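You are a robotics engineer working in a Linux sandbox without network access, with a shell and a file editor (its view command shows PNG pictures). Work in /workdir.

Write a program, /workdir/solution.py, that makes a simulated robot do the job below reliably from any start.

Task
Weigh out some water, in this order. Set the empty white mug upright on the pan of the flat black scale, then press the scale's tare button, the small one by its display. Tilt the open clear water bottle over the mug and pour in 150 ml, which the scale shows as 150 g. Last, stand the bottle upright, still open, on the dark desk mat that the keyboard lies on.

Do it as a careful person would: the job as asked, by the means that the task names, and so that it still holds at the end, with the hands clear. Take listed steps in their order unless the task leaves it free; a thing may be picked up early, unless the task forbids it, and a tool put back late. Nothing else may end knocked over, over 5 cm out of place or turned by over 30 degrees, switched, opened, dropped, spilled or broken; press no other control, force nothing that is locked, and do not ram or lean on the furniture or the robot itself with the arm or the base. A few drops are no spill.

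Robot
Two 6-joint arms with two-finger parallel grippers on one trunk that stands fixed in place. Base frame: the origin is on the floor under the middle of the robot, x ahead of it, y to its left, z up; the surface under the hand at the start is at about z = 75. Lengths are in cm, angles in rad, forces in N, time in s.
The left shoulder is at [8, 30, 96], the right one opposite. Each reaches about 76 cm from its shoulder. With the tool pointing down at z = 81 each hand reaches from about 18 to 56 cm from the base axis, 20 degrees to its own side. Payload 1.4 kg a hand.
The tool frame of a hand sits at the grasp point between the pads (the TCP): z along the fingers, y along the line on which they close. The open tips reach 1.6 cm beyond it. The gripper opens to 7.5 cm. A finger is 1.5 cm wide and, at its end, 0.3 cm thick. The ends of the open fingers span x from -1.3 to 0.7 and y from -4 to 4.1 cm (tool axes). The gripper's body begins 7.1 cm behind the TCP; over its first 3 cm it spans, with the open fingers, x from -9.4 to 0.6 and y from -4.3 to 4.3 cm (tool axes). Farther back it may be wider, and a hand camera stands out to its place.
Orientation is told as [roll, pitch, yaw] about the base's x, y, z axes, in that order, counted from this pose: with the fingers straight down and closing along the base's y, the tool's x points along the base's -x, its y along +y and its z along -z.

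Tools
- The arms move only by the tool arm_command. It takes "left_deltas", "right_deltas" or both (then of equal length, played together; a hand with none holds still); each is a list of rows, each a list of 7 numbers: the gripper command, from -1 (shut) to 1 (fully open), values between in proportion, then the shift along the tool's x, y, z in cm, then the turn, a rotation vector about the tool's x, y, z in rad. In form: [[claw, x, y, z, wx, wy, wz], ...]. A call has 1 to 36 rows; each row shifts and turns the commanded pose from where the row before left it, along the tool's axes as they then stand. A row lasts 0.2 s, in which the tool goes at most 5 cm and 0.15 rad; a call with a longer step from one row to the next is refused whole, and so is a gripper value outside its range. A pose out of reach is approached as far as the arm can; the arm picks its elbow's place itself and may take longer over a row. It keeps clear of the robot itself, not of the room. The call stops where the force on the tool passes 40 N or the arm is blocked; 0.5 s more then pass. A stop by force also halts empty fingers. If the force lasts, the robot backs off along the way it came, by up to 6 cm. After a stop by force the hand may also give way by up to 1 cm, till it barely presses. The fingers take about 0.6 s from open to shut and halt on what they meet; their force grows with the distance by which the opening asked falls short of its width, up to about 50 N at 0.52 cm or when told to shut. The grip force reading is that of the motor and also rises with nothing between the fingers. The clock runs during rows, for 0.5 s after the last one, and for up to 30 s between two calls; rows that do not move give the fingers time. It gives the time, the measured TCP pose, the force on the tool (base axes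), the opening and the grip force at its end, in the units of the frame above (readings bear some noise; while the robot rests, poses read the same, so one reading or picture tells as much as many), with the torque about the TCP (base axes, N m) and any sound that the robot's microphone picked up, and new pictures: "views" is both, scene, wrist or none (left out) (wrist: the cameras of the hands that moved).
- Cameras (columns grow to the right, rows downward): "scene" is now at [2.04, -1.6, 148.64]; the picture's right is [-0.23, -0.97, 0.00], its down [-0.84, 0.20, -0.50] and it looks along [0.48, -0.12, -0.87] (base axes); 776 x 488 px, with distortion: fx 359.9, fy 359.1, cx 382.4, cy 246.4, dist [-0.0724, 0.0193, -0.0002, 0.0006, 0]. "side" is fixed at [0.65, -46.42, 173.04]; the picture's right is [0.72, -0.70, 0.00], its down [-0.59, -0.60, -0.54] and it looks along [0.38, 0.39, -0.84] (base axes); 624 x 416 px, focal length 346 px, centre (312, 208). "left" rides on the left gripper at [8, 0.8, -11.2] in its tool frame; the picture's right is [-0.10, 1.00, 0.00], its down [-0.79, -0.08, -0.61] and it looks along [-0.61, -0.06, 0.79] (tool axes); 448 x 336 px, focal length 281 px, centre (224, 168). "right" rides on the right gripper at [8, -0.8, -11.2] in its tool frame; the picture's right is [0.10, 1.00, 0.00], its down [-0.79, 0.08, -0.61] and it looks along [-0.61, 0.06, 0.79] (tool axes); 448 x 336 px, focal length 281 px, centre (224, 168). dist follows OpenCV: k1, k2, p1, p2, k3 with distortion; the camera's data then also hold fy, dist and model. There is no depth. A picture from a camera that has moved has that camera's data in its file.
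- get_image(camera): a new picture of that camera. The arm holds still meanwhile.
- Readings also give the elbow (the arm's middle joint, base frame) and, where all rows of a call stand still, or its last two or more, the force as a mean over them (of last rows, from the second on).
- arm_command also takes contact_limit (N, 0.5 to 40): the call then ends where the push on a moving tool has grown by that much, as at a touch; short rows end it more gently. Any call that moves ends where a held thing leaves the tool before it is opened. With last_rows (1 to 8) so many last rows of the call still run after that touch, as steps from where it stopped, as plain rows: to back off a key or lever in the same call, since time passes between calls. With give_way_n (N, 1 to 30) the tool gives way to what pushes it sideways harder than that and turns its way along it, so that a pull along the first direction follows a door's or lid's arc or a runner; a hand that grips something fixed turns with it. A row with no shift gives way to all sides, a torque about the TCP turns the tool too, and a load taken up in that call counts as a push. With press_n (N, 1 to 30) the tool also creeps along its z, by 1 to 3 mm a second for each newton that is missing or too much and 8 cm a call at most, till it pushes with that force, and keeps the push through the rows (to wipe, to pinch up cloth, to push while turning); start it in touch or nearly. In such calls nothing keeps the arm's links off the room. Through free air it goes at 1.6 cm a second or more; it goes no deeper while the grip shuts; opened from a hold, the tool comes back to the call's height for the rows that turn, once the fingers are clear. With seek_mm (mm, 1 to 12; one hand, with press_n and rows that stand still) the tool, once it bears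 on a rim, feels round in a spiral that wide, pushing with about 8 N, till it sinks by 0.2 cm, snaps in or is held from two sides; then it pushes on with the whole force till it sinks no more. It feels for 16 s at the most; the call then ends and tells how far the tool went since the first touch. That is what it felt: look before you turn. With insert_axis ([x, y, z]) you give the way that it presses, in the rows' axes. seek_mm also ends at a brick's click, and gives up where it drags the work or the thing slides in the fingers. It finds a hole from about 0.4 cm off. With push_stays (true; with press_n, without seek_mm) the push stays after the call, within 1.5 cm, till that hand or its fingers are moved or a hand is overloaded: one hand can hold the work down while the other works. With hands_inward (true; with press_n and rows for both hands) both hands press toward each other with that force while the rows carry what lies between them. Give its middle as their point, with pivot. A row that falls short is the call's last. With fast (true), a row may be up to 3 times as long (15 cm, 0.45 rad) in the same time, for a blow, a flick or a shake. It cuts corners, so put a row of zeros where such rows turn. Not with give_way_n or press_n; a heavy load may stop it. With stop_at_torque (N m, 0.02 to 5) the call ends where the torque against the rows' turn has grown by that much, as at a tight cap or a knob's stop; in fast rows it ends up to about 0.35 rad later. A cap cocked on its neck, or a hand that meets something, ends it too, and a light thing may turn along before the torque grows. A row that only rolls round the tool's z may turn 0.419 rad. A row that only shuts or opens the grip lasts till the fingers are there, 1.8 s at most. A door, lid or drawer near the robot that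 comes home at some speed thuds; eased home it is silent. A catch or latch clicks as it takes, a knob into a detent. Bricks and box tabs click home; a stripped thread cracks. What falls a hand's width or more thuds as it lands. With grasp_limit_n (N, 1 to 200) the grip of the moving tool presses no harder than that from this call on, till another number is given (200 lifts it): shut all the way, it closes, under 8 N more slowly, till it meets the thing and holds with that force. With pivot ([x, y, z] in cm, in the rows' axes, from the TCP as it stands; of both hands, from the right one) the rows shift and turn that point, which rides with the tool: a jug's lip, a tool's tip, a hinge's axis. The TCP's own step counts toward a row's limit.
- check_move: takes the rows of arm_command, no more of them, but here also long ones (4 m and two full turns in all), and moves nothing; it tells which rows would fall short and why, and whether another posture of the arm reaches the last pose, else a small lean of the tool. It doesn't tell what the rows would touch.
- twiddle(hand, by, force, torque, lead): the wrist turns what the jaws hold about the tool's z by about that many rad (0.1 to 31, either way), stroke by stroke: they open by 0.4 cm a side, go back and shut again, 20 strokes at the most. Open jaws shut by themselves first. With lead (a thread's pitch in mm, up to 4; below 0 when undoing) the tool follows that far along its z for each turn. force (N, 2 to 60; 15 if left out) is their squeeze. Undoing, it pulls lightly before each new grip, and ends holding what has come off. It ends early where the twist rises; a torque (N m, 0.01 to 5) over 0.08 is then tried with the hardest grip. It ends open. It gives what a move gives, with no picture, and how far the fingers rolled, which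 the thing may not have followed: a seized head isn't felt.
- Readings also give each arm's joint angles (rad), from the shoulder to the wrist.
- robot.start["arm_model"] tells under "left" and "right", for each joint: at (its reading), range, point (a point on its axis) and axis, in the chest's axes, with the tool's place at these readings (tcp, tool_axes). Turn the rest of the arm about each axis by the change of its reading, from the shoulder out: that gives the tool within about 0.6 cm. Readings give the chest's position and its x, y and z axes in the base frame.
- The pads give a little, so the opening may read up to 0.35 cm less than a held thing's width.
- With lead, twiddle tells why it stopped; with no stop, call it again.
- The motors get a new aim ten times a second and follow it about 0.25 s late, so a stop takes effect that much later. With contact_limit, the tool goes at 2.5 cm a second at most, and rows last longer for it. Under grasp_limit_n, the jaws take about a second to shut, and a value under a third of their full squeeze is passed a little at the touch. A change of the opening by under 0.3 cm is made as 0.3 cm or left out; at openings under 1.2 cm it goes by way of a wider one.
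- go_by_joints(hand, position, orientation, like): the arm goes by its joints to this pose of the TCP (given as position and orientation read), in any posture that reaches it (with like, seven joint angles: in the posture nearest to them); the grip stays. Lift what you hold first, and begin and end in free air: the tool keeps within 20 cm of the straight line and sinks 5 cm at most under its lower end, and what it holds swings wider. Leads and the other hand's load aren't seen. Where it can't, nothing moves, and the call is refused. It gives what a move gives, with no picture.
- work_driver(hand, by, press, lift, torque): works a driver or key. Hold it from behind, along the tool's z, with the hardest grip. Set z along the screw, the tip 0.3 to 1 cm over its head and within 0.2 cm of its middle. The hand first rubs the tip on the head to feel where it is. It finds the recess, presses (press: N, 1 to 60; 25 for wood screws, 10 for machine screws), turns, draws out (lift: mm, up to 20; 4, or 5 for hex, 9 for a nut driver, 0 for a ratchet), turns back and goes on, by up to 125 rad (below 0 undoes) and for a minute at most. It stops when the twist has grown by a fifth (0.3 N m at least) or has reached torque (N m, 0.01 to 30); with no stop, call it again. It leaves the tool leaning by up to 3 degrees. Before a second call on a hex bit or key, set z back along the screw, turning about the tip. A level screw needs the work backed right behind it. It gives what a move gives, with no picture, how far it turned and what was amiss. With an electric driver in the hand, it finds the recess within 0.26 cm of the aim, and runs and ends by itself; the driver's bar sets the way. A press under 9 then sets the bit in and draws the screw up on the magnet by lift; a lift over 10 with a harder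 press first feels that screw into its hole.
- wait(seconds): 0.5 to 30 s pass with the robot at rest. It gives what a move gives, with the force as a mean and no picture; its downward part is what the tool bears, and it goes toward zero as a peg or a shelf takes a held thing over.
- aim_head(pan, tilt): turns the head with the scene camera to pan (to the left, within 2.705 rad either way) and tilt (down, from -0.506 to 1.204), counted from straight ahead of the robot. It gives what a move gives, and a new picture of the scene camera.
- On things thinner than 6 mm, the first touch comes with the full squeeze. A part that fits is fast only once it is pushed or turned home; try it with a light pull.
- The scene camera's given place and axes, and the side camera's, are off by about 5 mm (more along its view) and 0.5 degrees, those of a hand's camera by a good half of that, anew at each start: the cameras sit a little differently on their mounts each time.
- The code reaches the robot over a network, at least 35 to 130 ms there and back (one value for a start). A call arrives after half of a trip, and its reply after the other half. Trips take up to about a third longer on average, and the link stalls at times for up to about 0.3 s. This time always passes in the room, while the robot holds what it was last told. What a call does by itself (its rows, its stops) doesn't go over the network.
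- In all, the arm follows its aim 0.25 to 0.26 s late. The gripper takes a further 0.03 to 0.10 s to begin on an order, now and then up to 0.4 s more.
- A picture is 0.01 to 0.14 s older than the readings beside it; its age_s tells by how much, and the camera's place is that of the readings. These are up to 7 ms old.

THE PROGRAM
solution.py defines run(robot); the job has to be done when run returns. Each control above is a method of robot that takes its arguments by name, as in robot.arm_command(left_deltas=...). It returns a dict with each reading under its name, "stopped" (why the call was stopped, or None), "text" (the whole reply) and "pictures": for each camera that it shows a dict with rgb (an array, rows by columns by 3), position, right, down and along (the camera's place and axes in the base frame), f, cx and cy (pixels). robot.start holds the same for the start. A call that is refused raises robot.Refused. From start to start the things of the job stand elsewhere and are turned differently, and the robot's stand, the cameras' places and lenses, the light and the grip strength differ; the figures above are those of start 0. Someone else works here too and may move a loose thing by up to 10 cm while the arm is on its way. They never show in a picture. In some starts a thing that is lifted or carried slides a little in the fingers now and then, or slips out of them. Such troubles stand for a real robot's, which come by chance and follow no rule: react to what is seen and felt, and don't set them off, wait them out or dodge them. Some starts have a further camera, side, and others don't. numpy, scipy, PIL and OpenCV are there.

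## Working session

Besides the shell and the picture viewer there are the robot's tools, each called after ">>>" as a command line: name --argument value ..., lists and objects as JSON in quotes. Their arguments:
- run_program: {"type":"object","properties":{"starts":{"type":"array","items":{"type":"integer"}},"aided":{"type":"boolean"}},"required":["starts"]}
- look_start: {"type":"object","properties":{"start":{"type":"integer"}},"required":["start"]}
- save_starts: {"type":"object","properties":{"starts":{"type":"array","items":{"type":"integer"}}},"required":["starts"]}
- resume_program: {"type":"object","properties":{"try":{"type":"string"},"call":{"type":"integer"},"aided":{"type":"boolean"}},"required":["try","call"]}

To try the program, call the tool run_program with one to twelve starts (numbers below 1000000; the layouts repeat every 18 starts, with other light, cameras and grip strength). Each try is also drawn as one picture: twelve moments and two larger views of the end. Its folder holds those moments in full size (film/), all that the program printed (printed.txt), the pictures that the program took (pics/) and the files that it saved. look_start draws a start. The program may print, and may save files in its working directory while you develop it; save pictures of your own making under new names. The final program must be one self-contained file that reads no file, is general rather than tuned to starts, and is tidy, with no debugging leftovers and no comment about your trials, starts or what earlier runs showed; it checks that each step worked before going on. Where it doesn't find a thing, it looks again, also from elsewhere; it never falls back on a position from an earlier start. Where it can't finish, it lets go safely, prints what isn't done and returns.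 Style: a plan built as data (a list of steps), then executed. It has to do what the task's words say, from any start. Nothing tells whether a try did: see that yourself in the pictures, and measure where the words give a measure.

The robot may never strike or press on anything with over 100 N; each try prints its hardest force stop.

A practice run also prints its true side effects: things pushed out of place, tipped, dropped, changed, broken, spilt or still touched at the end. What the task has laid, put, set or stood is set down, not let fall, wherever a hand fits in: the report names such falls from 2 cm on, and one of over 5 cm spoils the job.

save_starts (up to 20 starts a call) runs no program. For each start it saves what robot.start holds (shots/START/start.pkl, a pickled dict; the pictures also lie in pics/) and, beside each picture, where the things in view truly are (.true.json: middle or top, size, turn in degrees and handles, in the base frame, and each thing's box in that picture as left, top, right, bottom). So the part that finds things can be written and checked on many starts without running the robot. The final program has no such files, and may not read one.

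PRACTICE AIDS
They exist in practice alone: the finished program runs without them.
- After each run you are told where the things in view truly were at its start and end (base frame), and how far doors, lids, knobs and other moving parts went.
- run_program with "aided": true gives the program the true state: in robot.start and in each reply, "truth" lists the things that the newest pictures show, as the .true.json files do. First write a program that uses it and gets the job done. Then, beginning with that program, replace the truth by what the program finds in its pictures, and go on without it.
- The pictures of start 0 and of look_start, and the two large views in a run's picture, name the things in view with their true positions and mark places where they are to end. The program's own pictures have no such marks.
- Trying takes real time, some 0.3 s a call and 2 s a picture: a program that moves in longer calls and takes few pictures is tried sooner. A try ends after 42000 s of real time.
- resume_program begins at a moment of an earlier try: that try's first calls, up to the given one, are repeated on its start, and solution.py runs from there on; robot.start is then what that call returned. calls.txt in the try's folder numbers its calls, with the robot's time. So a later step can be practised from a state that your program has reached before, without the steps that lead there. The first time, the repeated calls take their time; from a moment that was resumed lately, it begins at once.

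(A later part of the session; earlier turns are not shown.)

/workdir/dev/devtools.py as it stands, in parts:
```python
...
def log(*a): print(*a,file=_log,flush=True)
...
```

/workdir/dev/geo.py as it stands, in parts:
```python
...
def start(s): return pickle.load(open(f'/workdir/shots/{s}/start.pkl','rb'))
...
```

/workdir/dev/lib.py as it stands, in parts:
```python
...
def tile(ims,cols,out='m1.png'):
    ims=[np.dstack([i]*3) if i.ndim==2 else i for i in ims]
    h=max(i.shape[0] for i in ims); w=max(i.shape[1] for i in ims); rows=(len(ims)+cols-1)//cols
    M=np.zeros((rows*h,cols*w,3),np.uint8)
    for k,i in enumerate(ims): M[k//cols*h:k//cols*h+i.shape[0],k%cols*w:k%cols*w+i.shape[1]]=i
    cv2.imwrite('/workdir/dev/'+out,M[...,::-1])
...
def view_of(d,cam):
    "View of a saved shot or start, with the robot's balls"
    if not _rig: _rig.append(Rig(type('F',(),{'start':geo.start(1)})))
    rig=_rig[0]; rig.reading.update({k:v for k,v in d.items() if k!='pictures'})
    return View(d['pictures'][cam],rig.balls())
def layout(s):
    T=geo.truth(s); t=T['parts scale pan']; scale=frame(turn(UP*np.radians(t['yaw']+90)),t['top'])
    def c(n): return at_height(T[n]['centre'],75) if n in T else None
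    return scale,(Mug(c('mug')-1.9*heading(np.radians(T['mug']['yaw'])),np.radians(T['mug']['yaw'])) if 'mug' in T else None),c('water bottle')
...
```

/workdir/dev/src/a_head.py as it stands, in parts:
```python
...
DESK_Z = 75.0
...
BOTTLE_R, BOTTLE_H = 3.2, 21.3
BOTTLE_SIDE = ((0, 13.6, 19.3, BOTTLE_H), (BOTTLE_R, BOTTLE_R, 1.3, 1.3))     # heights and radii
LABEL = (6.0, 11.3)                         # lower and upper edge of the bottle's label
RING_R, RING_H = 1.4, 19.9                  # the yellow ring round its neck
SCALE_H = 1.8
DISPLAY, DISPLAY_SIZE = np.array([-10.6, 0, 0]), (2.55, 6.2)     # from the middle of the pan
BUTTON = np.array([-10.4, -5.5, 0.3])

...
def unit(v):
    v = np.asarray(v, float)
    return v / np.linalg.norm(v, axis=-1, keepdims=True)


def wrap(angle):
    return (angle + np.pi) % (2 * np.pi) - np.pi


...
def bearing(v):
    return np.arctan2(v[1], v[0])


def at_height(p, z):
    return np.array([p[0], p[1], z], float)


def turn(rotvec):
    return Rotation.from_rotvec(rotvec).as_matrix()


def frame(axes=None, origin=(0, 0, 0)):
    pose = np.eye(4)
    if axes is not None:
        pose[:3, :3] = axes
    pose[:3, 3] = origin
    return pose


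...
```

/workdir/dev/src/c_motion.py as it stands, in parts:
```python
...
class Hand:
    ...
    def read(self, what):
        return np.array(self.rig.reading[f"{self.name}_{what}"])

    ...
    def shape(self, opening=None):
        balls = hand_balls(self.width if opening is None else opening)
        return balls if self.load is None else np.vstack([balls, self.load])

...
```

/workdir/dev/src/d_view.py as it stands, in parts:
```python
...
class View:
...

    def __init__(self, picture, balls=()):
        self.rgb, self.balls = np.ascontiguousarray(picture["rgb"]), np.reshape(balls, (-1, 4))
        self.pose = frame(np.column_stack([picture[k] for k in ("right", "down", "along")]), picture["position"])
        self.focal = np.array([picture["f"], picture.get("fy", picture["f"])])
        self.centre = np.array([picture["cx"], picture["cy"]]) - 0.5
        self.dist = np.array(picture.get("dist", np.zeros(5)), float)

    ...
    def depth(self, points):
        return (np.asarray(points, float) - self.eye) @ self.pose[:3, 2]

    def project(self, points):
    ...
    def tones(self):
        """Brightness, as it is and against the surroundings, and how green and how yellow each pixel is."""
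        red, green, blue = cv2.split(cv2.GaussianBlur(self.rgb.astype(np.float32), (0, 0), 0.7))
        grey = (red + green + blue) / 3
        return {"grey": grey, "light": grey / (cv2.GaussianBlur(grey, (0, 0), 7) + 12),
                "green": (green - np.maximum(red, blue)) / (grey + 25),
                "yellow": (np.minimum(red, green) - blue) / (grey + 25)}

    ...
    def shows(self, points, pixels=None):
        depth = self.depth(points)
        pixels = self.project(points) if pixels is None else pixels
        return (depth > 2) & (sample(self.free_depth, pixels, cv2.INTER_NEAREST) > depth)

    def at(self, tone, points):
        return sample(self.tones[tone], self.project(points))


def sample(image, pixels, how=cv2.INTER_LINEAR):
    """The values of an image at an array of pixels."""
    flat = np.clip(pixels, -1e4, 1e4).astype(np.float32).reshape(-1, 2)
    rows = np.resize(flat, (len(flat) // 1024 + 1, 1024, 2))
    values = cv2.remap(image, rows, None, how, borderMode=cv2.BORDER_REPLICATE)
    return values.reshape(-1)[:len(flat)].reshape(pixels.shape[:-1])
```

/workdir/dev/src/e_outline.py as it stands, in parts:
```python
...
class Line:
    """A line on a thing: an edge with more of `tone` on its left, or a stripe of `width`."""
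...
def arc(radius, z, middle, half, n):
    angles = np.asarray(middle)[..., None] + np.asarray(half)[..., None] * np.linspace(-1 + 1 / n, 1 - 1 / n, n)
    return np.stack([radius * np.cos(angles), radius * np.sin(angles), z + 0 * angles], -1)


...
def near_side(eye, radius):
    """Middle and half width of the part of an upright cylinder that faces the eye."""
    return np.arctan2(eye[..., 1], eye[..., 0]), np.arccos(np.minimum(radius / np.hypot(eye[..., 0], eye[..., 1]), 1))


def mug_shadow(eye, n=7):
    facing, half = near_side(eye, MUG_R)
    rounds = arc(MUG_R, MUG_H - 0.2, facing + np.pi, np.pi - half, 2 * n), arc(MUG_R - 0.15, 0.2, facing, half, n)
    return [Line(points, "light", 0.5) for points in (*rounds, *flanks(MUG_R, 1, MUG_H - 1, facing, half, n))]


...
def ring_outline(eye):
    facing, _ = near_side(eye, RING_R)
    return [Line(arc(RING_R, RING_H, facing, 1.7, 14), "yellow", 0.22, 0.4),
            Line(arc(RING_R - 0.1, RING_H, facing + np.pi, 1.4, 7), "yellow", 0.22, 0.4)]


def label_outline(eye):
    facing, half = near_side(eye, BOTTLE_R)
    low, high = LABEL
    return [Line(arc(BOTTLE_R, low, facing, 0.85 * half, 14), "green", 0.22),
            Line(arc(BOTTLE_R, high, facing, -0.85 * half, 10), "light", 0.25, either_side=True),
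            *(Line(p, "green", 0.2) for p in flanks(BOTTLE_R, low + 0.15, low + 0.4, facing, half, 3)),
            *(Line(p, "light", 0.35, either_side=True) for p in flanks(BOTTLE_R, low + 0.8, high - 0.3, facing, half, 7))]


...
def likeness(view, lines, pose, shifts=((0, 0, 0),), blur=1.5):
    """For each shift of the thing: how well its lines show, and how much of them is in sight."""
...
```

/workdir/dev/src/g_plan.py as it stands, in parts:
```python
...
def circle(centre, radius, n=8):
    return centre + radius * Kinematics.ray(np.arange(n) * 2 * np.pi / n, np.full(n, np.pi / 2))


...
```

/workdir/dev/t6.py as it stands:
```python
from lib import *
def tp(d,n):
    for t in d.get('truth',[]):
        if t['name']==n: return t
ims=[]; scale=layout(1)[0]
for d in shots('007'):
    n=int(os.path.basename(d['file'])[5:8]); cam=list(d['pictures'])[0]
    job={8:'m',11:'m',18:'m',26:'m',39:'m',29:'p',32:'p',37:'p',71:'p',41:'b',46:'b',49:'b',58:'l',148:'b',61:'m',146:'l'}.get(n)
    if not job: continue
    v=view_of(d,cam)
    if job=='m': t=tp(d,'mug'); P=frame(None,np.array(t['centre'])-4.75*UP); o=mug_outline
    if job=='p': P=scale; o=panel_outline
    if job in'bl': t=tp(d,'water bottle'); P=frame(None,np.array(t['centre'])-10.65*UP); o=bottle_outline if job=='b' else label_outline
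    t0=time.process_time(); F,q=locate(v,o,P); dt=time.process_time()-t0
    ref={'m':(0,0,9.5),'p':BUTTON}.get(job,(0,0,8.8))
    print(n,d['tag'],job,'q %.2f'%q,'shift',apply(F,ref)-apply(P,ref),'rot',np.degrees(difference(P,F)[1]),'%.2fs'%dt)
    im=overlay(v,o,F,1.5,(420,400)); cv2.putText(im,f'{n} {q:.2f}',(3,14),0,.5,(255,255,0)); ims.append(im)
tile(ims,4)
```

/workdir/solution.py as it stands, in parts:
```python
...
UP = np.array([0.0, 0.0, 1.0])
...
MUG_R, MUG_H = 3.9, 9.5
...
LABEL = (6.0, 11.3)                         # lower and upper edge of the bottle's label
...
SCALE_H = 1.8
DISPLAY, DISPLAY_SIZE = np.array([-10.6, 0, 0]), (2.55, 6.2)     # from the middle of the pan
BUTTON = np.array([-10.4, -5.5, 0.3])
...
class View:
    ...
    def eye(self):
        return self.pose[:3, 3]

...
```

View /workdir/dev/m1.png

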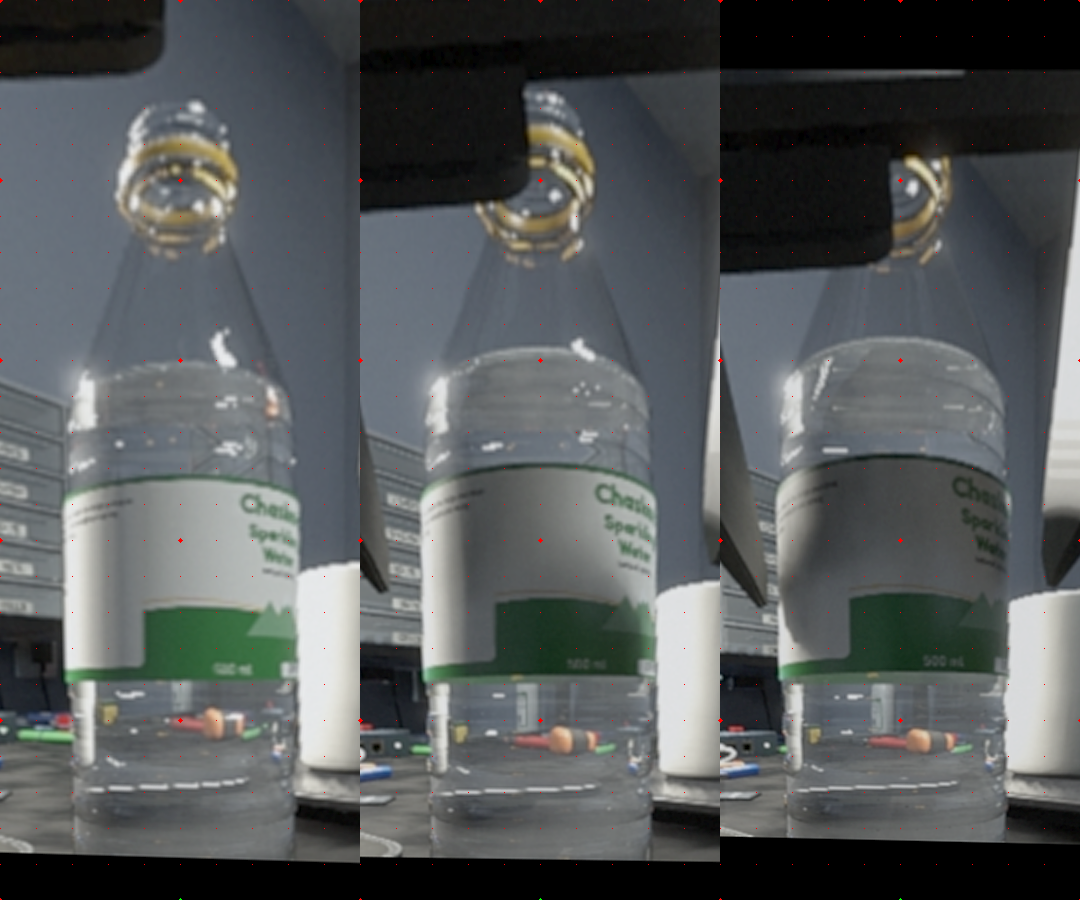

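```bash
cd /workdir/dev; python3 - <<'E'
p='src/a_head.py'; s=open(p).read()
s=s.replace("LABEL = (6.0, 11.3) ","LABEL = (6.0, 10.8) ").replace("RING_R, RING_H = 1.4, 19.9 ","RING_R, RING_H = 1.5, 19.9 ")
s=s.replace("SCALE_H = 1.8\n","SCALE_H = 1.8\nMAT_SIZE, MAT_H = (32.2, 43.0), 0.3\n")
open(p,'w').write(s)
p='src/e_outline.py'; s=open(p).read()
s=s.replace('''            Line(arc(BOTTLE_R, high, facing, -0.85 * half, 10), "light", 0.25, either_side=True),
''','''            Line(arc(BOTTLE_R, high, facing, -0.85 * half, 10), "light", 0.25),
''').replace('Line(arc(RING_R - 0.1, RING_H, facing + np.pi, 1.4, 7)','Line(arc(RING_R - 0.15, RING_H, facing + np.pi, 1.4, 7)')
open(p,'w').write(s)
E
cat > src/f_find.py <<'E'


# ---------------------------------------------------------------- finding things on the desk

CELL = 0.25                                 # of a picture as seen from straight above
DESK_MIDDLE, DESK_REACH = np.array([42.0, 0, 0]), 85


def desk_grid(z, step):
    xs, ys = np.meshgrid(np.arange(0, 85, step), np.arange(-75, 75, step), indexing="ij")
    return np.stack([xs, ys, np.full_like(xs, z)], -1)


def standing_score(view, outline, feet, blur):
    """How much speaks for the thing at each of these places; 0 where it would be out of sight."""
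    value, seen = likeness(view, outline(view.eye - feet), np.eye(4), feet, blur)
    return np.maximum(value - 0.25, -0.12) * seen ** 2 / 0.75


def find_standing(views, outlines, z=DESK_Z):
    """Where a round thing stands, judged by the parts in `outlines`: (foot, evidence)."""
    def evidence(feet, step, blur):
        total = 0
        for view in views:
            score = sum(standing_score(view, o, feet.reshape(-1, 3), blur) for o in outlines) / len(outlines)
            total = total + ndimage.grey_dilation(score.reshape(feet.shape[:2]), size=3) * 0.9 + 0.1 * score.reshape(feet.shape[:2])
        return total

    grid = desk_grid(z, 0.7)
    coarse = evidence(grid, 0.7, 2.5)
    peaks = np.flatnonzero(coarse == ndimage.maximum_filter(coarse, 5))
    ticks = np.arange(-1.8, 1.9, 0.3)
    patch = np.stack(np.meshgrid(ticks, ticks, [0], indexing="ij"), -1)[:, :, 0]
    found = []
    for k in peaks[np.argsort(-coarse.flat[peaks])[:8]]:
        feet = grid.reshape(-1, 3)[k] + patch
        fine = evidence(feet, 0.3, 1.8)
        found.append((feet.reshape(-1, 3)[np.argmax(fine)], fine.max()))
    return sorted(found, key=lambda f: -f[1])
E
cat > t8.py <<'E'
from lib import *
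for s in range(int(sys.argv[1]),int(sys.argv[2])):
    st=geo.start(s); scale,mug,bot=layout(s); V=[view_of(st,c) for c in('scene','side')]; out=f'{s:2d} '
    for name,o,t in(('mug',[mug_shadow],mug.foot if mug else None),('bot',[ring_outline,label_outline],bot)):
        if t is None: continue
        out+=name
        for vs in(V,V[:1]):
            t0=time.process_time(); f=find_standing(vs,o); dt=time.process_time()-t0
            err=[np.linalg.norm(a-t) for a,b in f]; other=max(b for (a,b),e in zip(f,err) if e>4)
            out+=f' | err {err[0]:5.1f} ev {f[0][1]:.2f} oth {other:.2f}'
        out+='  '
    print(out,'%.1f'%dt,flush=True)
E
python3 t6.py; nproc; (python3 t8.py 0 18 > /tmp/a.txt & python3 t8.py 18 36 > /tmp/b.txt; wait; cat /tmp/a.txt /tmp/b.txt)
```

```text
8 mug7 m q 0.68 shift [-2.44  1.17  0.75] rot [ 1.77 -0.59  0.28] 0.16s
11 mug4 m q 0.60 shift [-2.37  1.05  0.73] rot [ 2.29 -0.78 -0.2 ] 0.14s
18 muglift m q 0.58 shift [-2.31  1.1   0.46] rot [-3.23 -0.01 -0.11] 0.18s
26 mugput m q 0.72 shift [-2.57  1.    0.96] rot [ 1.64 -1.52  0.02] 0.12s
29 btn5 p q 0.98 shift [-0.41 -0.87  0.24] rot [ 0.2   0.8  -3.68] 0.07s
32 btn1.5 p q 0.93 shift [-0.25 -1.03  0.35] rot [-0.33  0.7  -3.56] 0.08s
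37 btn5 p q 0.99 shift [-0.47 -0.76  0.28] rot [ 0.21  0.66 -3.51] 0.07s
39 watch m q 0.72 shift [-1.83 -0.41  0.59] rot [3.21 0.6  0.17] 0.07s
41 bot7.5 b q 0.66 shift [ 0.57 -0.27  0.17] rot [ 4.77 -1.46 -0.03] 0.10s
46 bot4.2 b q 0.61 shift [ 0.81 -0.35  0.24] rot [ 3.45 -1.03 -0.05] 0.11s
49 bot2 b q 0.56 shift [ 0.83 -0.26  0.24] rot [ 4.1  -1.38  0.1 ] 0.13s
58 botlift l q 0.57 shift [ 1.9  -1.57  0.43] rot [2.39 1.59 0.04] 0.14s
61 ready m q 0.46 shift [-0.22  0.74 -0.01] rot [-2.47 -3.8   0.01] 0.13s
71 tilt52 p q 0.96 shift [-0.48 -0.37  0.05] rot [ 2.13  0.02 -3.33] 0.06s
146 stood l q 0.85 shift [1.01 0.05 0.21] rot [ 3.11 -1.54  0.12] 0.16s
148 stood b q 0.64 shift [ 0.78 -0.18  0.11] rot [ 4.47 -1.93  0.01] 0.10s
2
 0 mug | err   0.3 ev 1.40 oth 0.35 | err   0.8 ev 0.94 oth 0.26  bot | err   0.6 ev 0.64 oth 0.18 | err   0.6 ev 0.49 oth 0.22   0.3
 1 mug | err   0.7 ev 1.48 oth 0.37 | err   1.0 ev 0.80 oth 0.44  bot | err   0.7 ev 0.25 oth 0.15 | err  37.5 ev 0.11 oth 0.11   0.3
 2 mug | err   0.6 ev 1.65 oth 0.43 | err   1.1 ev 0.96 oth 0.43  bot | err   0.7 ev 0.25 oth 0.09 | err   0.8 ev 0.17 oth 0.11   0.3
 3 mug | err   0.1 ev 1.25 oth 0.28 | err   0.5 ev 0.73 oth 0.21  bot | err   0.8 ev 0.67 oth 0.20 | err   0.8 ev 0.51 oth 0.12   0.3
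 4 mug | err   1.5 ev 0.53 oth 0.27 | err   1.2 ev 0.43 oth 0.32  bot | err   1.2 ev 0.27 oth 0.11 | err   1.2 ev 0.21 oth 0.12   0.3
 5 mug | err   0.7 ev 1.62 oth 0.22 | err   1.2 ev 0.90 oth 0.38  bot | err   0.8 ev 0.32 oth 0.23 | err  87.2 ev 0.15 oth 0.15   0.3
 6 mug | err   0.7 ev 0.91 oth 0.29 | err   0.7 ev 0.90 oth 0.32  bot | err   0.1 ev 0.40 oth 0.09 | err  44.0 ev 0.13 oth 0.13   0.3
 7 mug | err   0.3 ev 1.36 oth 0.18 | err   0.7 ev 0.49 oth 0.23  bot | err   0.4 ev 0.58 oth 0.28 | err   0.4 ev 0.29 oth 0.20   0.3
 8 mug | err   0.9 ev 1.19 oth 0.23 | err   0.2 ev 0.60 oth 0.28  bot | err   0.4 ev 0.43 oth 0.13 | err  13.4 ev 0.15 oth 0.15   0.3
 9 mug | err   1.7 ev 0.96 oth 0.51 | err   1.4 ev 0.97 oth 0.27  bot | err   1.1 ev 0.42 oth 0.15 | err   1.6 ev 0.30 oth 0.12   0.3
10 mug | err   0.9 ev 1.10 oth 0.28 | err   1.2 ev 0.70 oth 0.28  bot | err   0.7 ev 0.25 oth 0.06 | err  56.5 ev 0.13 oth 0.13   0.3
11 mug | err   0.7 ev 1.20 oth 0.26 | err   1.2 ev 0.86 oth 0.26  bot | err   0.6 ev 0.36 oth 0.11 | err  53.5 ev 0.12 oth 0.12   0.3
12 mug | err   0.5 ev 0.82 oth 0.20 | err   1.8 ev 0.95 oth 0.20  bot | err  77.9 ev 0.09 oth 0.09 | err  39.7 ev 0.17 oth 0.17   0.3
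13 mug | err   0.2 ev 1.00 oth 0.29 | err  81.5 ev 0.29 oth 0.29  bot | err   0.4 ev 0.25 oth 0.21 | err   0.8 ev 0.31 oth 0.14   0.3
14 mug | err   1.4 ev 1.16 oth 0.29 | err   0.5 ev 0.43 oth 0.31  bot | err   1.6 ev 0.34 oth 0.16 | err  50.1 ev 0.18 oth 0.18   0.3
15 mug | err   0.6 ev 1.78 oth 0.33 | err   1.3 ev 0.94 oth 0.38  bot | err  51.5 ev 0.21 oth 0.21 | err  91.8 ev 0.12 oth 0.12   0.3
16 mug | err   1.1 ev 1.42 oth 0.27 | err   1.8 ev 0.88 oth 0.25  bot | err   0.9 ev 0.55 oth 0.15 | err   1.3 ev 0.30 oth 0.14   0.3
17 mug | err   0.4 ev 0.81 oth 0.45 | err   2.1 ev 0.90 oth 0.45  bot | err   0.6 ev 0.36 oth 0.14 | err  60.1 ev 0.12 oth 0.12   0.3
18 mug | err   0.2 ev 1.73 oth 0.32 | err   0.5 ev 0.94 oth 0.32  bot | err   0.6 ev 0.54 oth 0.18 | err   0.5 ev 0.24 oth 0.12   0.3
19 mug | err   0.6 ev 1.15 oth 0.18 | err   1.0 ev 0.92 oth 0.20  bot | err   0.3 ev 0.52 oth 0.09 | err   0.7 ev 0.47 oth 0.18   0.3
20 mug | err   1.3 ev 1.58 oth 0.22 | err   1.2 ev 0.91 oth 0.22  bot | err   1.0 ev 0.28 oth 0.16 | err  55.8 ev 0.14 oth 0.14   0.3
21 mug | err   0.4 ev 1.31 oth 0.41 | err   1.1 ev 0.96 oth 0.32  bot | err   1.3 ev 0.51 oth 0.04 | err   1.7 ev 0.38 oth 0.12   0.3
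22 mug | err   1.7 ev 1.17 oth 0.12 | err   1.3 ev 0.48 oth 0.12  bot | err   2.0 ev 0.43 oth 0.03 | err   1.8 ev 0.46 oth 0.19   0.3
23 mug | err   0.0 ev 1.42 oth 0.28 | err   0.4 ev 0.90 oth 0.40  bot | err   0.4 ev 0.25 oth 0.15 | err  87.1 ev 0.15 oth 0.15   0.3
24 mug | err   0.7 ev 0.84 oth 0.30 | err   1.1 ev 0.83 oth 0.42  bot | err   0.6 ev 0.25 oth 0.10 | err   0.8 ev 0.17 oth 0.11   0.3
25 mug | err   0.7 ev 1.43 oth 0.28 | err   0.8 ev 0.88 oth 0.37  bot | err   0.6 ev 0.25 oth 0.18 | err  88.5 ev 0.18 oth 0.18   0.3
26 mug | err   0.5 ev 0.60 oth 0.44 | err  42.5 ev 0.46 oth 0.46  bot | err   0.3 ev 0.36 oth 0.23 | err   1.9 ev 0.16 oth 0.14   0.3
27 mug | err   0.6 ev 1.00 oth 0.30 | err   1.2 ev 0.93 oth 0.26  bot | err   0.8 ev 0.49 oth 0.12 | err   0.8 ev 0.22 oth 0.12   0.3
28 mug | err   1.1 ev 0.75 oth 0.33 | err   1.2 ev 0.91 oth 0.21  bot | err   1.2 ev 0.18 oth 0.07 | err  61.2 ev 0.13 oth 0.13   0.3
29 mug | err   0.3 ev 1.45 oth 0.13 | err   0.9 ev 0.88 oth 0.26  bot | err  85.2 ev 0.07 oth 0.07 | err   1.1 ev 0.12 oth 0.11   0.3
30 mug | err   0.2 ev 1.67 oth 0.28 | err   0.5 ev 0.88 oth 0.29  bot | err   0.2 ev 0.51 oth 0.18 | err   0.4 ev 0.22 oth 0.18   0.3
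31 mug | err   0.9 ev 1.06 oth 0.26 | err   0.5 ev 0.40 oth 0.31  bot | err   0.6 ev 0.54 oth 0.18 | err  61.7 ev 0.15 oth 0.15   0.3
32 mug | err   0.3 ev 1.48 oth 0.37 | err   0.2 ev 0.50 oth 0.28  bot | err   0.1 ev 0.30 oth 0.29 | err  50.1 ev 0.18 oth 0.18   0.3
33 mug | err   0.7 ev 1.88 oth 0.25 | err   0.9 ev 0.94 oth 0.26  bot | err   0.3 ev 0.22 oth 0.16 | err   0.6 ev 0.12 oth 0.11   0.3
34 mug | err   0.1 ev 1.51 oth 0.53 | err   0.7 ev 0.88 oth 0.19  bot | err   0.4 ev 0.38 oth 0.13 | err  53.6 ev 0.12 oth 0.12   0.3
35 mug | err   1.6 ev 0.75 oth 0.27 | err   1.5 ev 0.90 oth 0.43  bot | err   1.5 ev 0.22 oth 0.13 | err  57.2 ev 0.13 oth 0.13   0.3
```

```bash
cd /workdir/dev; cat > t9.py <<'E'
from lib import *
ims=[]
for s in range(0,36):
    st=geo.start(s); scale,mug,bot=layout(s)
    if bot is None: continue
    for c in(('scene','side') if s%3==0 else ('scene',)):
        v=view_of(st,c); u=v.project(bot+14*UP); r=int(v.focal[0]/v.depth(bot+14*UP)*9)
        def cr(im): return cv2.resize(cv2.getRectSubPix(im,(2*r,2*r),tuple(map(float,u))),(130,130),interpolation=cv2.INTER_LINEAR)
        a=cr(v.rgb); y=np.dstack([v.tones['yellow']*500,v.tones['green']*600,(v.free_depth<500)*90]).clip(0,255).astype(np.uint8)
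        cv2.putText(a,f'{s}{c[1]}',(2,11),0,.4,(255,255,0)); ims.append(np.hstack([a,cr(y)]))
tile(ims,6)
E
python3 t9.py
```

```text
(no output)
```

View /workdir/dev/m1.png

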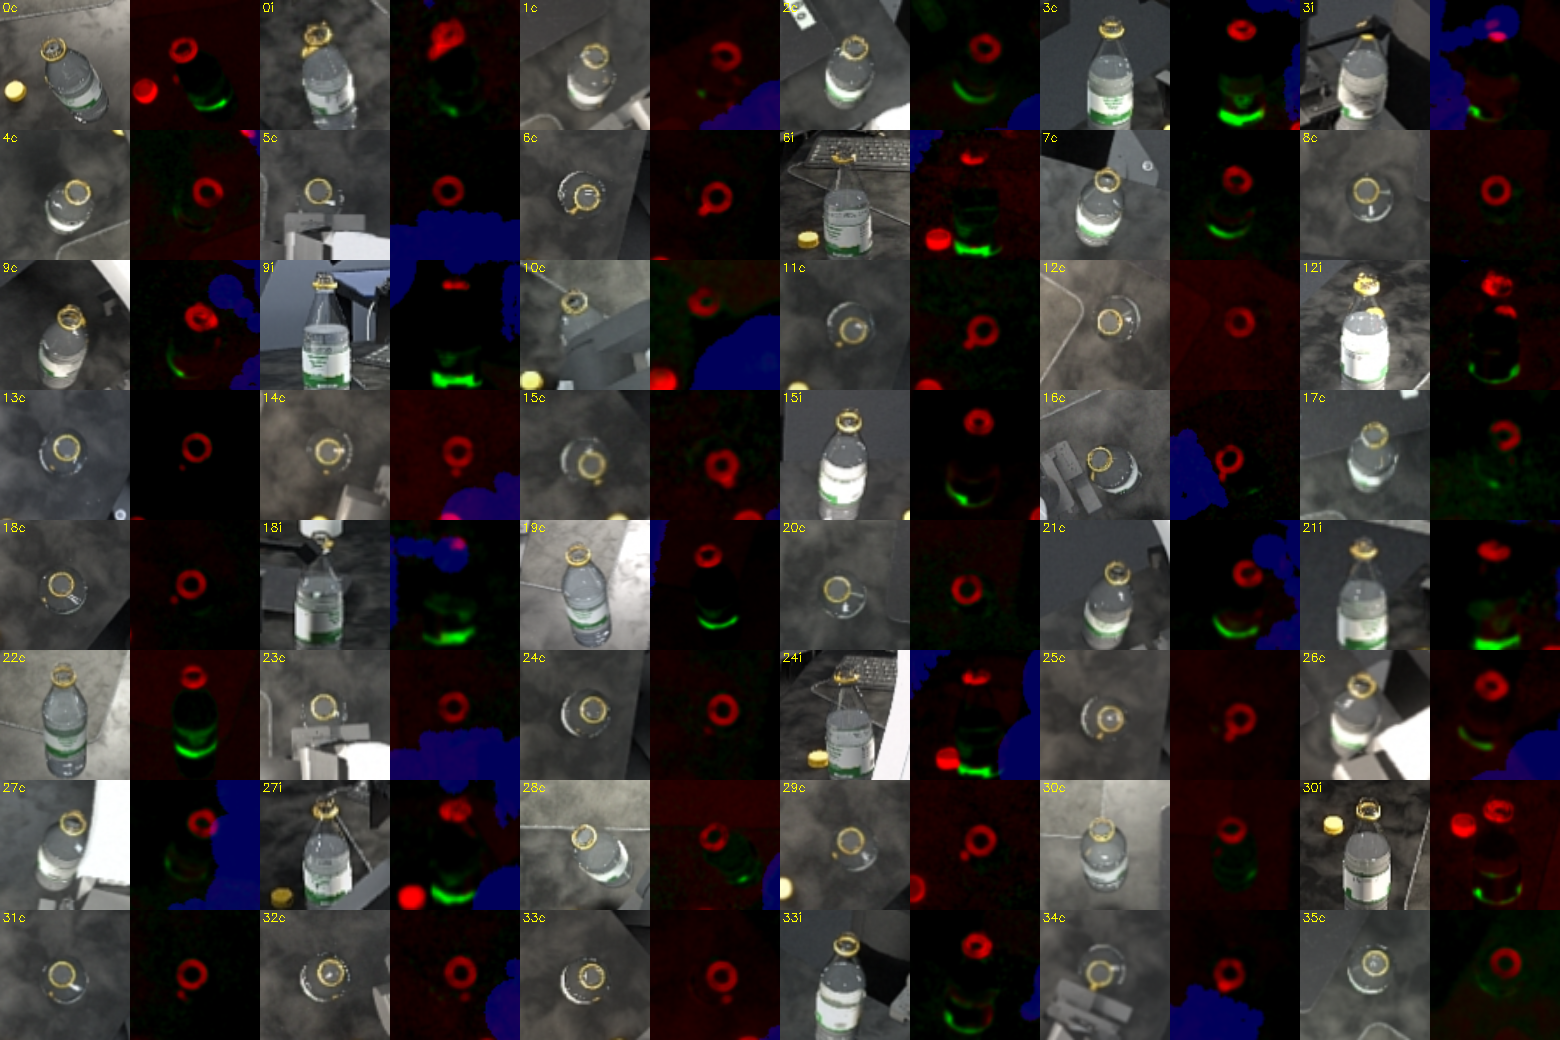

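```bash
cd /workdir/dev; cat > src/f_find.py <<'E'


# ---------------------------------------------------------------- finding things on the desk

CELL = 0.35
DESK = np.stack(np.meshgrid(np.arange(-8, 95, CELL), np.arange(-75, 75, CELL), [0], indexing="ij"), -1)[:, :, 0]


def ramp(value, low, high):
    return np.clip((value - low) / (high - low), 0, 1)


def mug_score(view, feet):
    """How much speaks for a mug at each of these places."""
    score = np.zeros(len(feet))
    middles = feet + 0.6 * MUG_H * UP
    bright = view.shows(middles) & (view.at("grey", middles) > 1.15 * np.median(view.tones["grey"]))
    value, seen = likeness(view, mug_shadow(view.eye - feet[bright]), np.eye(4), feet[bright], 1.8)
    score[bright] = ramp(value, 0.3, 1) * seen
    return score


def bottle_score(view, feet):
    """The same for the bottle: a yellow ring, with a hole if seen from above, or else with a label below it."""
    score, yellow = np.zeros(len(feet)), view.tones["yellow"]
    yellow = cv2.dilate(yellow - cv2.GaussianBlur(yellow, (0, 0), 12), np.ones((7, 7)))
    likely = view.shows(feet + RING_H * UP) & (sample(yellow, view.project(feet + RING_H * UP)) > 0.07)
    feet = feet[likely]
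    rings = (feet + RING_H * UP)[:, None]
    on, facing = rings + circle(0, RING_R - 0.15, 12), rings + circle(0, 2.9, 12) @ view.pose[:3, :3].T
    ring, beside = np.percentile(view.at("yellow", on), 30, 1), np.percentile(view.at("yellow", facing), 70, 1)
    hole = ramp((ring - view.at("yellow", rings[:, 0])) / np.maximum(ring - beside, 0.05), 0.15, 0.6)
    hole *= ramp(view.at("grey", on).mean(1) / (view.at("grey", rings[:, 0]) + 1), 0.85, 1.05)
    band = feet[:, None] + arc(BOTTLE_R, LABEL[0] + 0.4, near_side(view.eye - feet, BOTTLE_R)[0], 1.0, 9)
    green = view.at("green", band).mean(1) - view.at("green", band - 2.5 * UP).mean(1)
    label = ramp(likeness(view, label_outline(view.eye - feet), np.eye(4), feet, 1.8)[0], 0.1, 0.5) + ramp(green, 0.01, 0.1)
    steep = ramp(unit(view.eye - feet)[:, 2], np.sin(np.radians(55)), np.sin(np.radians(72)))
    score[likely] = ramp(ring - beside, 0.03, 0.14) * (0.15 + 0.85 * np.maximum(steep * hole, label / 2))
    return score


def find_standing(views, score, z=DESK_Z, near=None):
    """Where the pictures agree best that a round thing stands: (foot, evidence)."""
    feet = DESK + z * UP
    wanted = np.linalg.norm((feet - near)[..., :2], axis=-1) < 16 if near is not None else feet[..., 0] < 80
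    total = np.zeros(wanted.shape)
    for view in views:
        values = np.zeros(wanted.shape)
        values[wanted] = score(view, feet[wanted])
        total += 0.85 * ndimage.grey_dilation(values, size=view.play) + 0.15 * values
    best = np.unravel_index(np.argmax(ndimage.gaussian_filter(total, 1.0)), total.shape)
    return feet[best], float(total[best])


def find_handle(views, poses):
    """The bearing of the mug's handle; `poses` is where the mug shows in each picture."""
    bearings = np.radians(np.arange(0, 360, 6))
    bow = np.array([(5.0, 7.9), (6.0, 7.6), (6.8, 6.8), (7.2, 5.6), (6.9, 4.4), (6.1, 3.3), (5.0, 2.6)])
    total = 0
    for view, pose in zip(views, poses):
        foot = pose[:3, 3]
        points = foot + np.stack([arc(r, z, bearings, 0, 1)[:, 0] for r, z in bow], 1)
        body = view.project(np.vstack([circle(foot + z * UP, MUG_R + 0.5, 24) for z in (0, MUG_H)]))
        covered = cv2.fillConvexPoly(np.zeros(view.rgb.shape[:2], np.float32), cv2.convexHull(body.round().astype(np.int32)), 1)
        clear = view.shows(points) & (sample(covered, view.project(points)) < 0.5)
        grey = view.at("grey", points)
        beside = np.minimum(np.roll(grey, 3, 0), np.roll(grey, -3, 0))
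        white, ground = np.median(view.tones["grey"][covered > 0]), np.median(grey)
        like = ramp(grey - np.maximum(beside, ground), 0, 0.5 * max(white - ground, 30))
        total = total + ((like - 0.3) * clear).mean(1)
    return bearings[np.argmax(ndimage.gaussian_filter1d(total, 1.0, mode="wrap"))]


def from_above(view, z):
    """The log of the brightness all over the level z, and where that is in sight."""
    points = DESK + z * UP
    return np.log(view.at("grey", points) + 10), view.shows(points).astype(np.float32)


def patch(image, x, y, length, width):
    """At each cell, the mean over a patch that lies (x, y) cm off it."""
    mean = cv2.blur(image, (max(1, round(width / CELL)), max(1, round(length / CELL))))
    return np.roll(mean, (-round(x / CELL), -round(y / CELL)), (0, 1))


def find_flat(views, score, z, yaws, near=None):
    """Where the pictures agree best that a flat thing lies: (pose, evidence)."""
    layers = [from_above(view, z) for view in views]
    middle, size = (np.array([42.0, 0, 0]), 460) if near is None else (near, 230)
    best = None, -np.inf
    for yaw in yaws:
        axes = turn(yaw * UP)[:2, :2]
        origin = middle[:2] - axes @ (size / 2 * CELL * np.ones(2))
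        warp = np.column_stack([axes[::-1, ::-1], ((origin - DESK[0, 0, :2]) / CELL)[::-1]])
        total = 0
        for view, layer in zip(views, layers):
            values = score(*(cv2.warpAffine(image, warp, (size, size), flags=cv2.INTER_LINEAR | cv2.WARP_INVERSE_MAP) for image in layer))
            total = total + 0.8 * cv2.dilate(values, np.ones((view.play, view.play))) + 0.2 * values
        cell = np.unravel_index(np.argmax(total), total.shape)
        if total[cell] > best[1]:
            best = frame(turn(yaw * UP), at_height(origin + axes @ cell * CELL, z)), float(total[cell])
    return best


def display_score(light, seen):
    """A bright field with a mark in it, dark all round, with the T on its right and the plain pan beyond."""
    length, width = DISPLAY_SIZE
    ends = [patch(light, 0, side * (width / 2 - 0.7), length - 0.5, 0.7) for side in (-1, 1)]
    around = [patch(light, x * (length / 2 + 0.7), y * width / 4, 0.7, width / 2) for x in (-1, 1) for y in (-1, 1)]
    around += [patch(light, 0, side * (width / 2 + 0.7), length, 0.7) for side in (-1, 1)]
    field = ramp(np.minimum(*ends) - np.maximum.reduce(around), 0.1, 0.7)
    x, y, _ = BUTTON - DISPLAY
    mark = patch(light, x, y, 1.0, 1.0) - patch(light, x, -y, 1.0, 1.0)
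    rough = abs(light - cv2.GaussianBlur(light, (0, 0), 3))
    plain = ramp(patch(rough, 8, 0, 9, 12), 0.05, 0.01)
    return (field * (0.55 + 0.25 * ramp(mark, 0, 0.3) + 0.2 * plain) * (patch(seen, 0, 0, length, width) > 0.9)).astype(np.float32)


def mat_score(light, seen):
    """The light seam round the mat."""
    total, weight = 0, 0
    for axis in (0, 1):
        seam = light - np.maximum(np.roll(light, 3, axis), np.roll(light, -3, axis))
        seam = cv2.dilate(np.clip(seam / 0.15, -0.3, 1), np.ones((2, 2))) * cv2.erode(seen, np.ones((7, 7)))
        for side in (-1, 1):
            offset, size = [0, 0], [m - 4 for m in MAT_SIZE]
            offset[axis], size[axis] = side * (MAT_SIZE[axis] / 2 - 0.2), 0
            total = total + np.sqrt(ramp(patch(seam - 0.15 * seen, *offset, *size), 0, 0.7))
    return (total / 4).astype(np.float32)


def find_scale(views):
    """The pose of the middle of the pan, x pointing away from the display: (pose, evidence)."""
    z = DESK_Z + SCALE_H
    rough, _ = find_flat(views, display_score, z, np.radians(np.arange(-180, 180, 10)))
    yaws = bearing(rough[:3, 0]) + np.radians(np.arange(-10, 11, 2))
    display, evidence = find_flat(views, display_score, z, yaws, rough[:3, 3])
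    return display @ frame(origin=-DISPLAY), evidence


def find_mat(views):
    z = DESK_Z + MAT_H
    rough, _ = find_flat(views, mat_score, z, np.radians(np.arange(-90, 90, 2)))
    return find_flat(views, mat_score, z, bearing(rough[:3, 0]) + np.radians(np.arange(-2, 2.1, 0.5)), rough[:3, 3])
E
python3 - <<'E'
p='/workdir/dev/src/d_view.py'; s=open(p).read()
s=s.replace('''    def __init__(self, picture, balls=()):
''','''    def __init__(self, picture, balls=(), play=5):
        self.play = play            # over how many cells of the desk the camera may err
''')
open(p,'w').write(s)
E
cat > t8.py <<'E'
from lib import *
for s in range(int(sys.argv[1]),int(sys.argv[2])):
    st=geo.start(s); scale,mug,bot=layout(s); V=[view_of(st,c) for c in('scene','side')]; out=f'{s:2d} '; tt=[]
    for name,o,t in(('mug',mug_score,mug.foot if mug else None),('bot',bottle_score,bot)):
        if t is None: continue
        out+=' ||'+name
        for vs in(V,V[:1]):
            t0=time.process_time(); f,ev=find_standing(vs,o); tt.append(time.process_time()-t0)
            oth=find_standing(vs,lambda v,F:o(v,F)*(np.linalg.norm(F-t,axis=1)>5))[1]
            out+=f' |{np.linalg.norm(f-t):5.1f} {ev:.2f} ({oth:.2f})'
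            if name=='mug': out+='%4d'%np.degrees(wrap(find_handle(vs,[frame(None,f)]*2)-mug.handle))
    print(out,np.array(tt[::2]),flush=True)
E
(python3 t8.py 0 18 > /tmp/a.txt & python3 t8.py 18 36 > /tmp/b.txt; wait; cat /tmp/a.txt /tmp/b.txt)
```

```text
 0  ||mug |  0.3 1.34 (0.43)   3 |  0.5 0.94 (0.16)-153 ||bot |  0.6 1.92 (0.37) |  0.6 1.00 (0.27) [0.43 0.16]
 1  ||mug |  1.9 1.00 (0.47) 173 | 40.2 0.38 (0.38) -85 ||bot |  1.0 1.92 (0.51) |  1.2 1.00 (0.33) [0.37 0.23]
 2  ||mug |  0.8 1.11 (0.37)  16 |  1.3 0.51 (0.37) -38 ||bot |  0.8 1.98 (0.33) |  0.8 1.00 (0.33) [0.31 0.14]
 3  ||mug |  1.5 1.00 (0.39)-156 | 57.7 0.12 (0.12)-120 ||bot |  0.8 1.00 (0.21) |  0.8 1.00 (0.21) [0.2  0.12]
 4  ||mug | 27.1 0.26 (0.26) 172 | 27.1 0.26 (0.26) 172 ||bot |  1.2 1.85 (0.38) |  1.2 0.85 (0.02) [0.3  0.13]
 5  ||mug |  0.8 1.22 (0.34)   2 |  1.6 0.55 (0.34)   2 ||bot |  0.8 1.98 (0.30) |  0.8 1.00 (0.30) [0.4  0.11]
 6  ||mug | 44.2 0.27 (0.27)   9 | 44.2 0.27 (0.27)   9 ||bot |  0.1 1.94 (0.32) |  0.4 1.00 (0.15) [0.29 0.16]
 7  ||mug |  0.4 1.08 (0.18)   8 |  0.5 0.24 (0.17)   8 ||bot |  0.4 2.00 (0.15) |  0.4 1.00 (0.15) [0.39 0.09]
 8  ||mug |  0.9 1.49 (0.36)  -6 |  0.5 0.74 (0.25) 114 ||bot |  0.6 2.00 (0.30) |  0.6 1.00 (0.30) [0.41 0.12]
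 9  ||mug | 63.8 0.44 (0.44)  -1 | 48.0 0.22 (0.22)  93 ||bot |  1.2 1.95 (0.38) |  1.9 0.98 (0.01) [0.36 0.17]
10  ||mug |  0.9 1.04 (0.32)  -3 |  1.2 0.68 (0.13)   2 ||bot |  0.9 1.81 (0.22) |  0.9 0.81 (0.22) [0.28 0.1 ]
11  ||mug | 59.6 0.29 (0.29) -97 | 65.8 0.24 (0.24) -61 ||bot |  0.9 2.00 (0.26) |  0.9 1.00 (0.16) [0.37 0.11]
12  ||mug |  1.2 0.89 (0.17)-160 |  1.2 0.89 (0.14)  -4 ||bot |  0.8 1.64 (0.25) |  1.3 0.89 (0.25) [0.3  0.09]
13  ||mug |  0.5 1.00 (0.27)  -6 | 44.5 0.18 (0.18) -49 ||bot |  0.0 1.77 (0.31) |  0.5 0.85 (0.30) [0.35 0.1 ]
14  ||mug |  1.7 1.00 (0.26)  11 |  1.6 0.28 (0.26)  40 ||bot |  0.7 1.95 (0.21) |  0.8 1.00 (0.13) [0.29 0.11]
15  ||mug |  0.9 1.25 (0.34)  -4 |  1.4 0.54 (0.34)   1 ||bot |  0.6 1.87 (0.30) |  1.3 1.00 (0.30) [0.45 0.07]
16  ||mug |  1.8 0.87 (0.31)  -1 |  1.8 0.87 (0.22)  -1 ||bot |  1.2 2.00 (0.25) |  1.5 1.00 (0.24) [0.33 0.08]
17  ||mug |  2.3 0.80 (0.40)   6 |  2.3 0.80 (0.40)   6 ||bot |  0.8 1.93 (0.40) |  1.6 1.00 (0.28) [0.33 0.14]
18  ||mug |  0.8 1.78 (0.54)  -3 |  0.9 0.92 (0.26)  -3 ||bot |  0.6 1.00 (0.50) |  0.6 1.00 (0.15) [0.43 0.21]
19  ||mug |  1.0 0.91 (0.18)  -6 |  1.0 0.91 (0.18)  -1 ||bot |  0.4 1.90 (0.19) |  0.4 1.00 (0.19) [0.23 0.1 ]
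20  ||mug |  1.3 1.61 (0.27)   3 |  1.3 0.90 (0.17)  45 ||bot |  1.2 1.00 (0.27) |  1.2 1.00 (0.21) [0.37 0.14]
21  ||mug |  0.6 0.72 (0.44)  -6 |  2.2 0.40 (0.25)  -6 ||bot |  1.1 1.86 (0.27) |  1.8 1.00 (0.00) [0.31 0.1 ]
22  ||mug |  1.8 1.42 (0.13)   4 |  1.3 0.65 (0.07)  -7 ||bot |  1.4 1.87 (0.21) |  1.5 1.00 (0.21) [0.26 0.16]
23  ||mug | 37.9 0.35 (0.35) 147 | 37.9 0.35 (0.35) 153 ||bot |  0.3 2.00 (0.31) |  0.7 1.00 (0.30) [0.27 0.12]
24  ||mug | 58.9 0.36 (0.36)  15 | 58.9 0.36 (0.36)-176 ||bot |  0.8 2.00 (0.22) |  0.5 1.00 (0.07) [0.29 0.11]
25  ||mug |  1.1 1.32 (0.33)  -3 |  1.1 0.82 (0.33)  -3 ||bot |  0.9 1.90 (0.26) |  0.9 0.90 (0.26) [0.31 0.1 ]
26  ||mug |  0.5 0.83 (0.34) -12 |  1.6 0.56 (0.34)  -6 ||bot |  0.9 1.87 (0.36) |  1.6 0.99 (0.36) [0.37 0.09]
27  ||mug | 50.4 0.35 (0.35)  34 |  0.8 0.22 (0.20)  -1 ||bot |  0.4 1.89 (0.37) |  0.8 0.89 (0.16) [0.35 0.16]
28  ||mug |  0.6 0.91 (0.35)  -3 |  1.3 0.91 (0.19)   2 ||bot |  0.9 1.60 (0.14) |  1.2 0.75 (0.14) [0.28 0.12]
29  ||mug |  0.3 1.00 (0.17)  -6 |  0.3 0.62 (0.17)   0 ||bot |  0.5 1.91 (0.17) |  1.3 1.00 (0.17) [0.34 0.09]
30  ||mug |  0.5 0.86 (0.36)   0 |  0.5 0.86 (0.24)   0 ||bot |  0.2 1.78 (0.31) |  0.2 0.78 (0.24) [0.34 0.08]
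31  ||mug |  0.9 0.64 (0.24)  -6 |  2.4 0.20 (0.18) -13 ||bot |  0.7 1.98 (0.22) |  0.4 0.85 (0.20) [0.31 0.09]
32  ||mug |  0.9 1.26 (0.35) 179 |  1.5 0.32 (0.22)-121 ||bot |  0.0 1.81 (0.30) |  0.4 1.00 (0.30) [0.38 0.1 ]
33  ||mug |  0.6 1.07 (0.24)   8 | 66.1 0.24 (0.24) -94 ||bot |  0.6 1.94 (0.20) |  0.6 1.00 (0.20) [0.36 0.1 ]
34  ||mug |  0.5 0.93 (0.48)  -1 |  0.6 0.72 (0.12)   3 ||bot |  0.7 2.00 (0.25) |  0.7 1.00 (0.25) [0.33 0.11]
35  ||mug |  1.2 0.73 (0.38)   0 | 40.4 0.38 (0.38) -40 ||bot |  1.1 1.50 (0.16) |  1.5 0.95 (0.16) [0.38 0.11]
```

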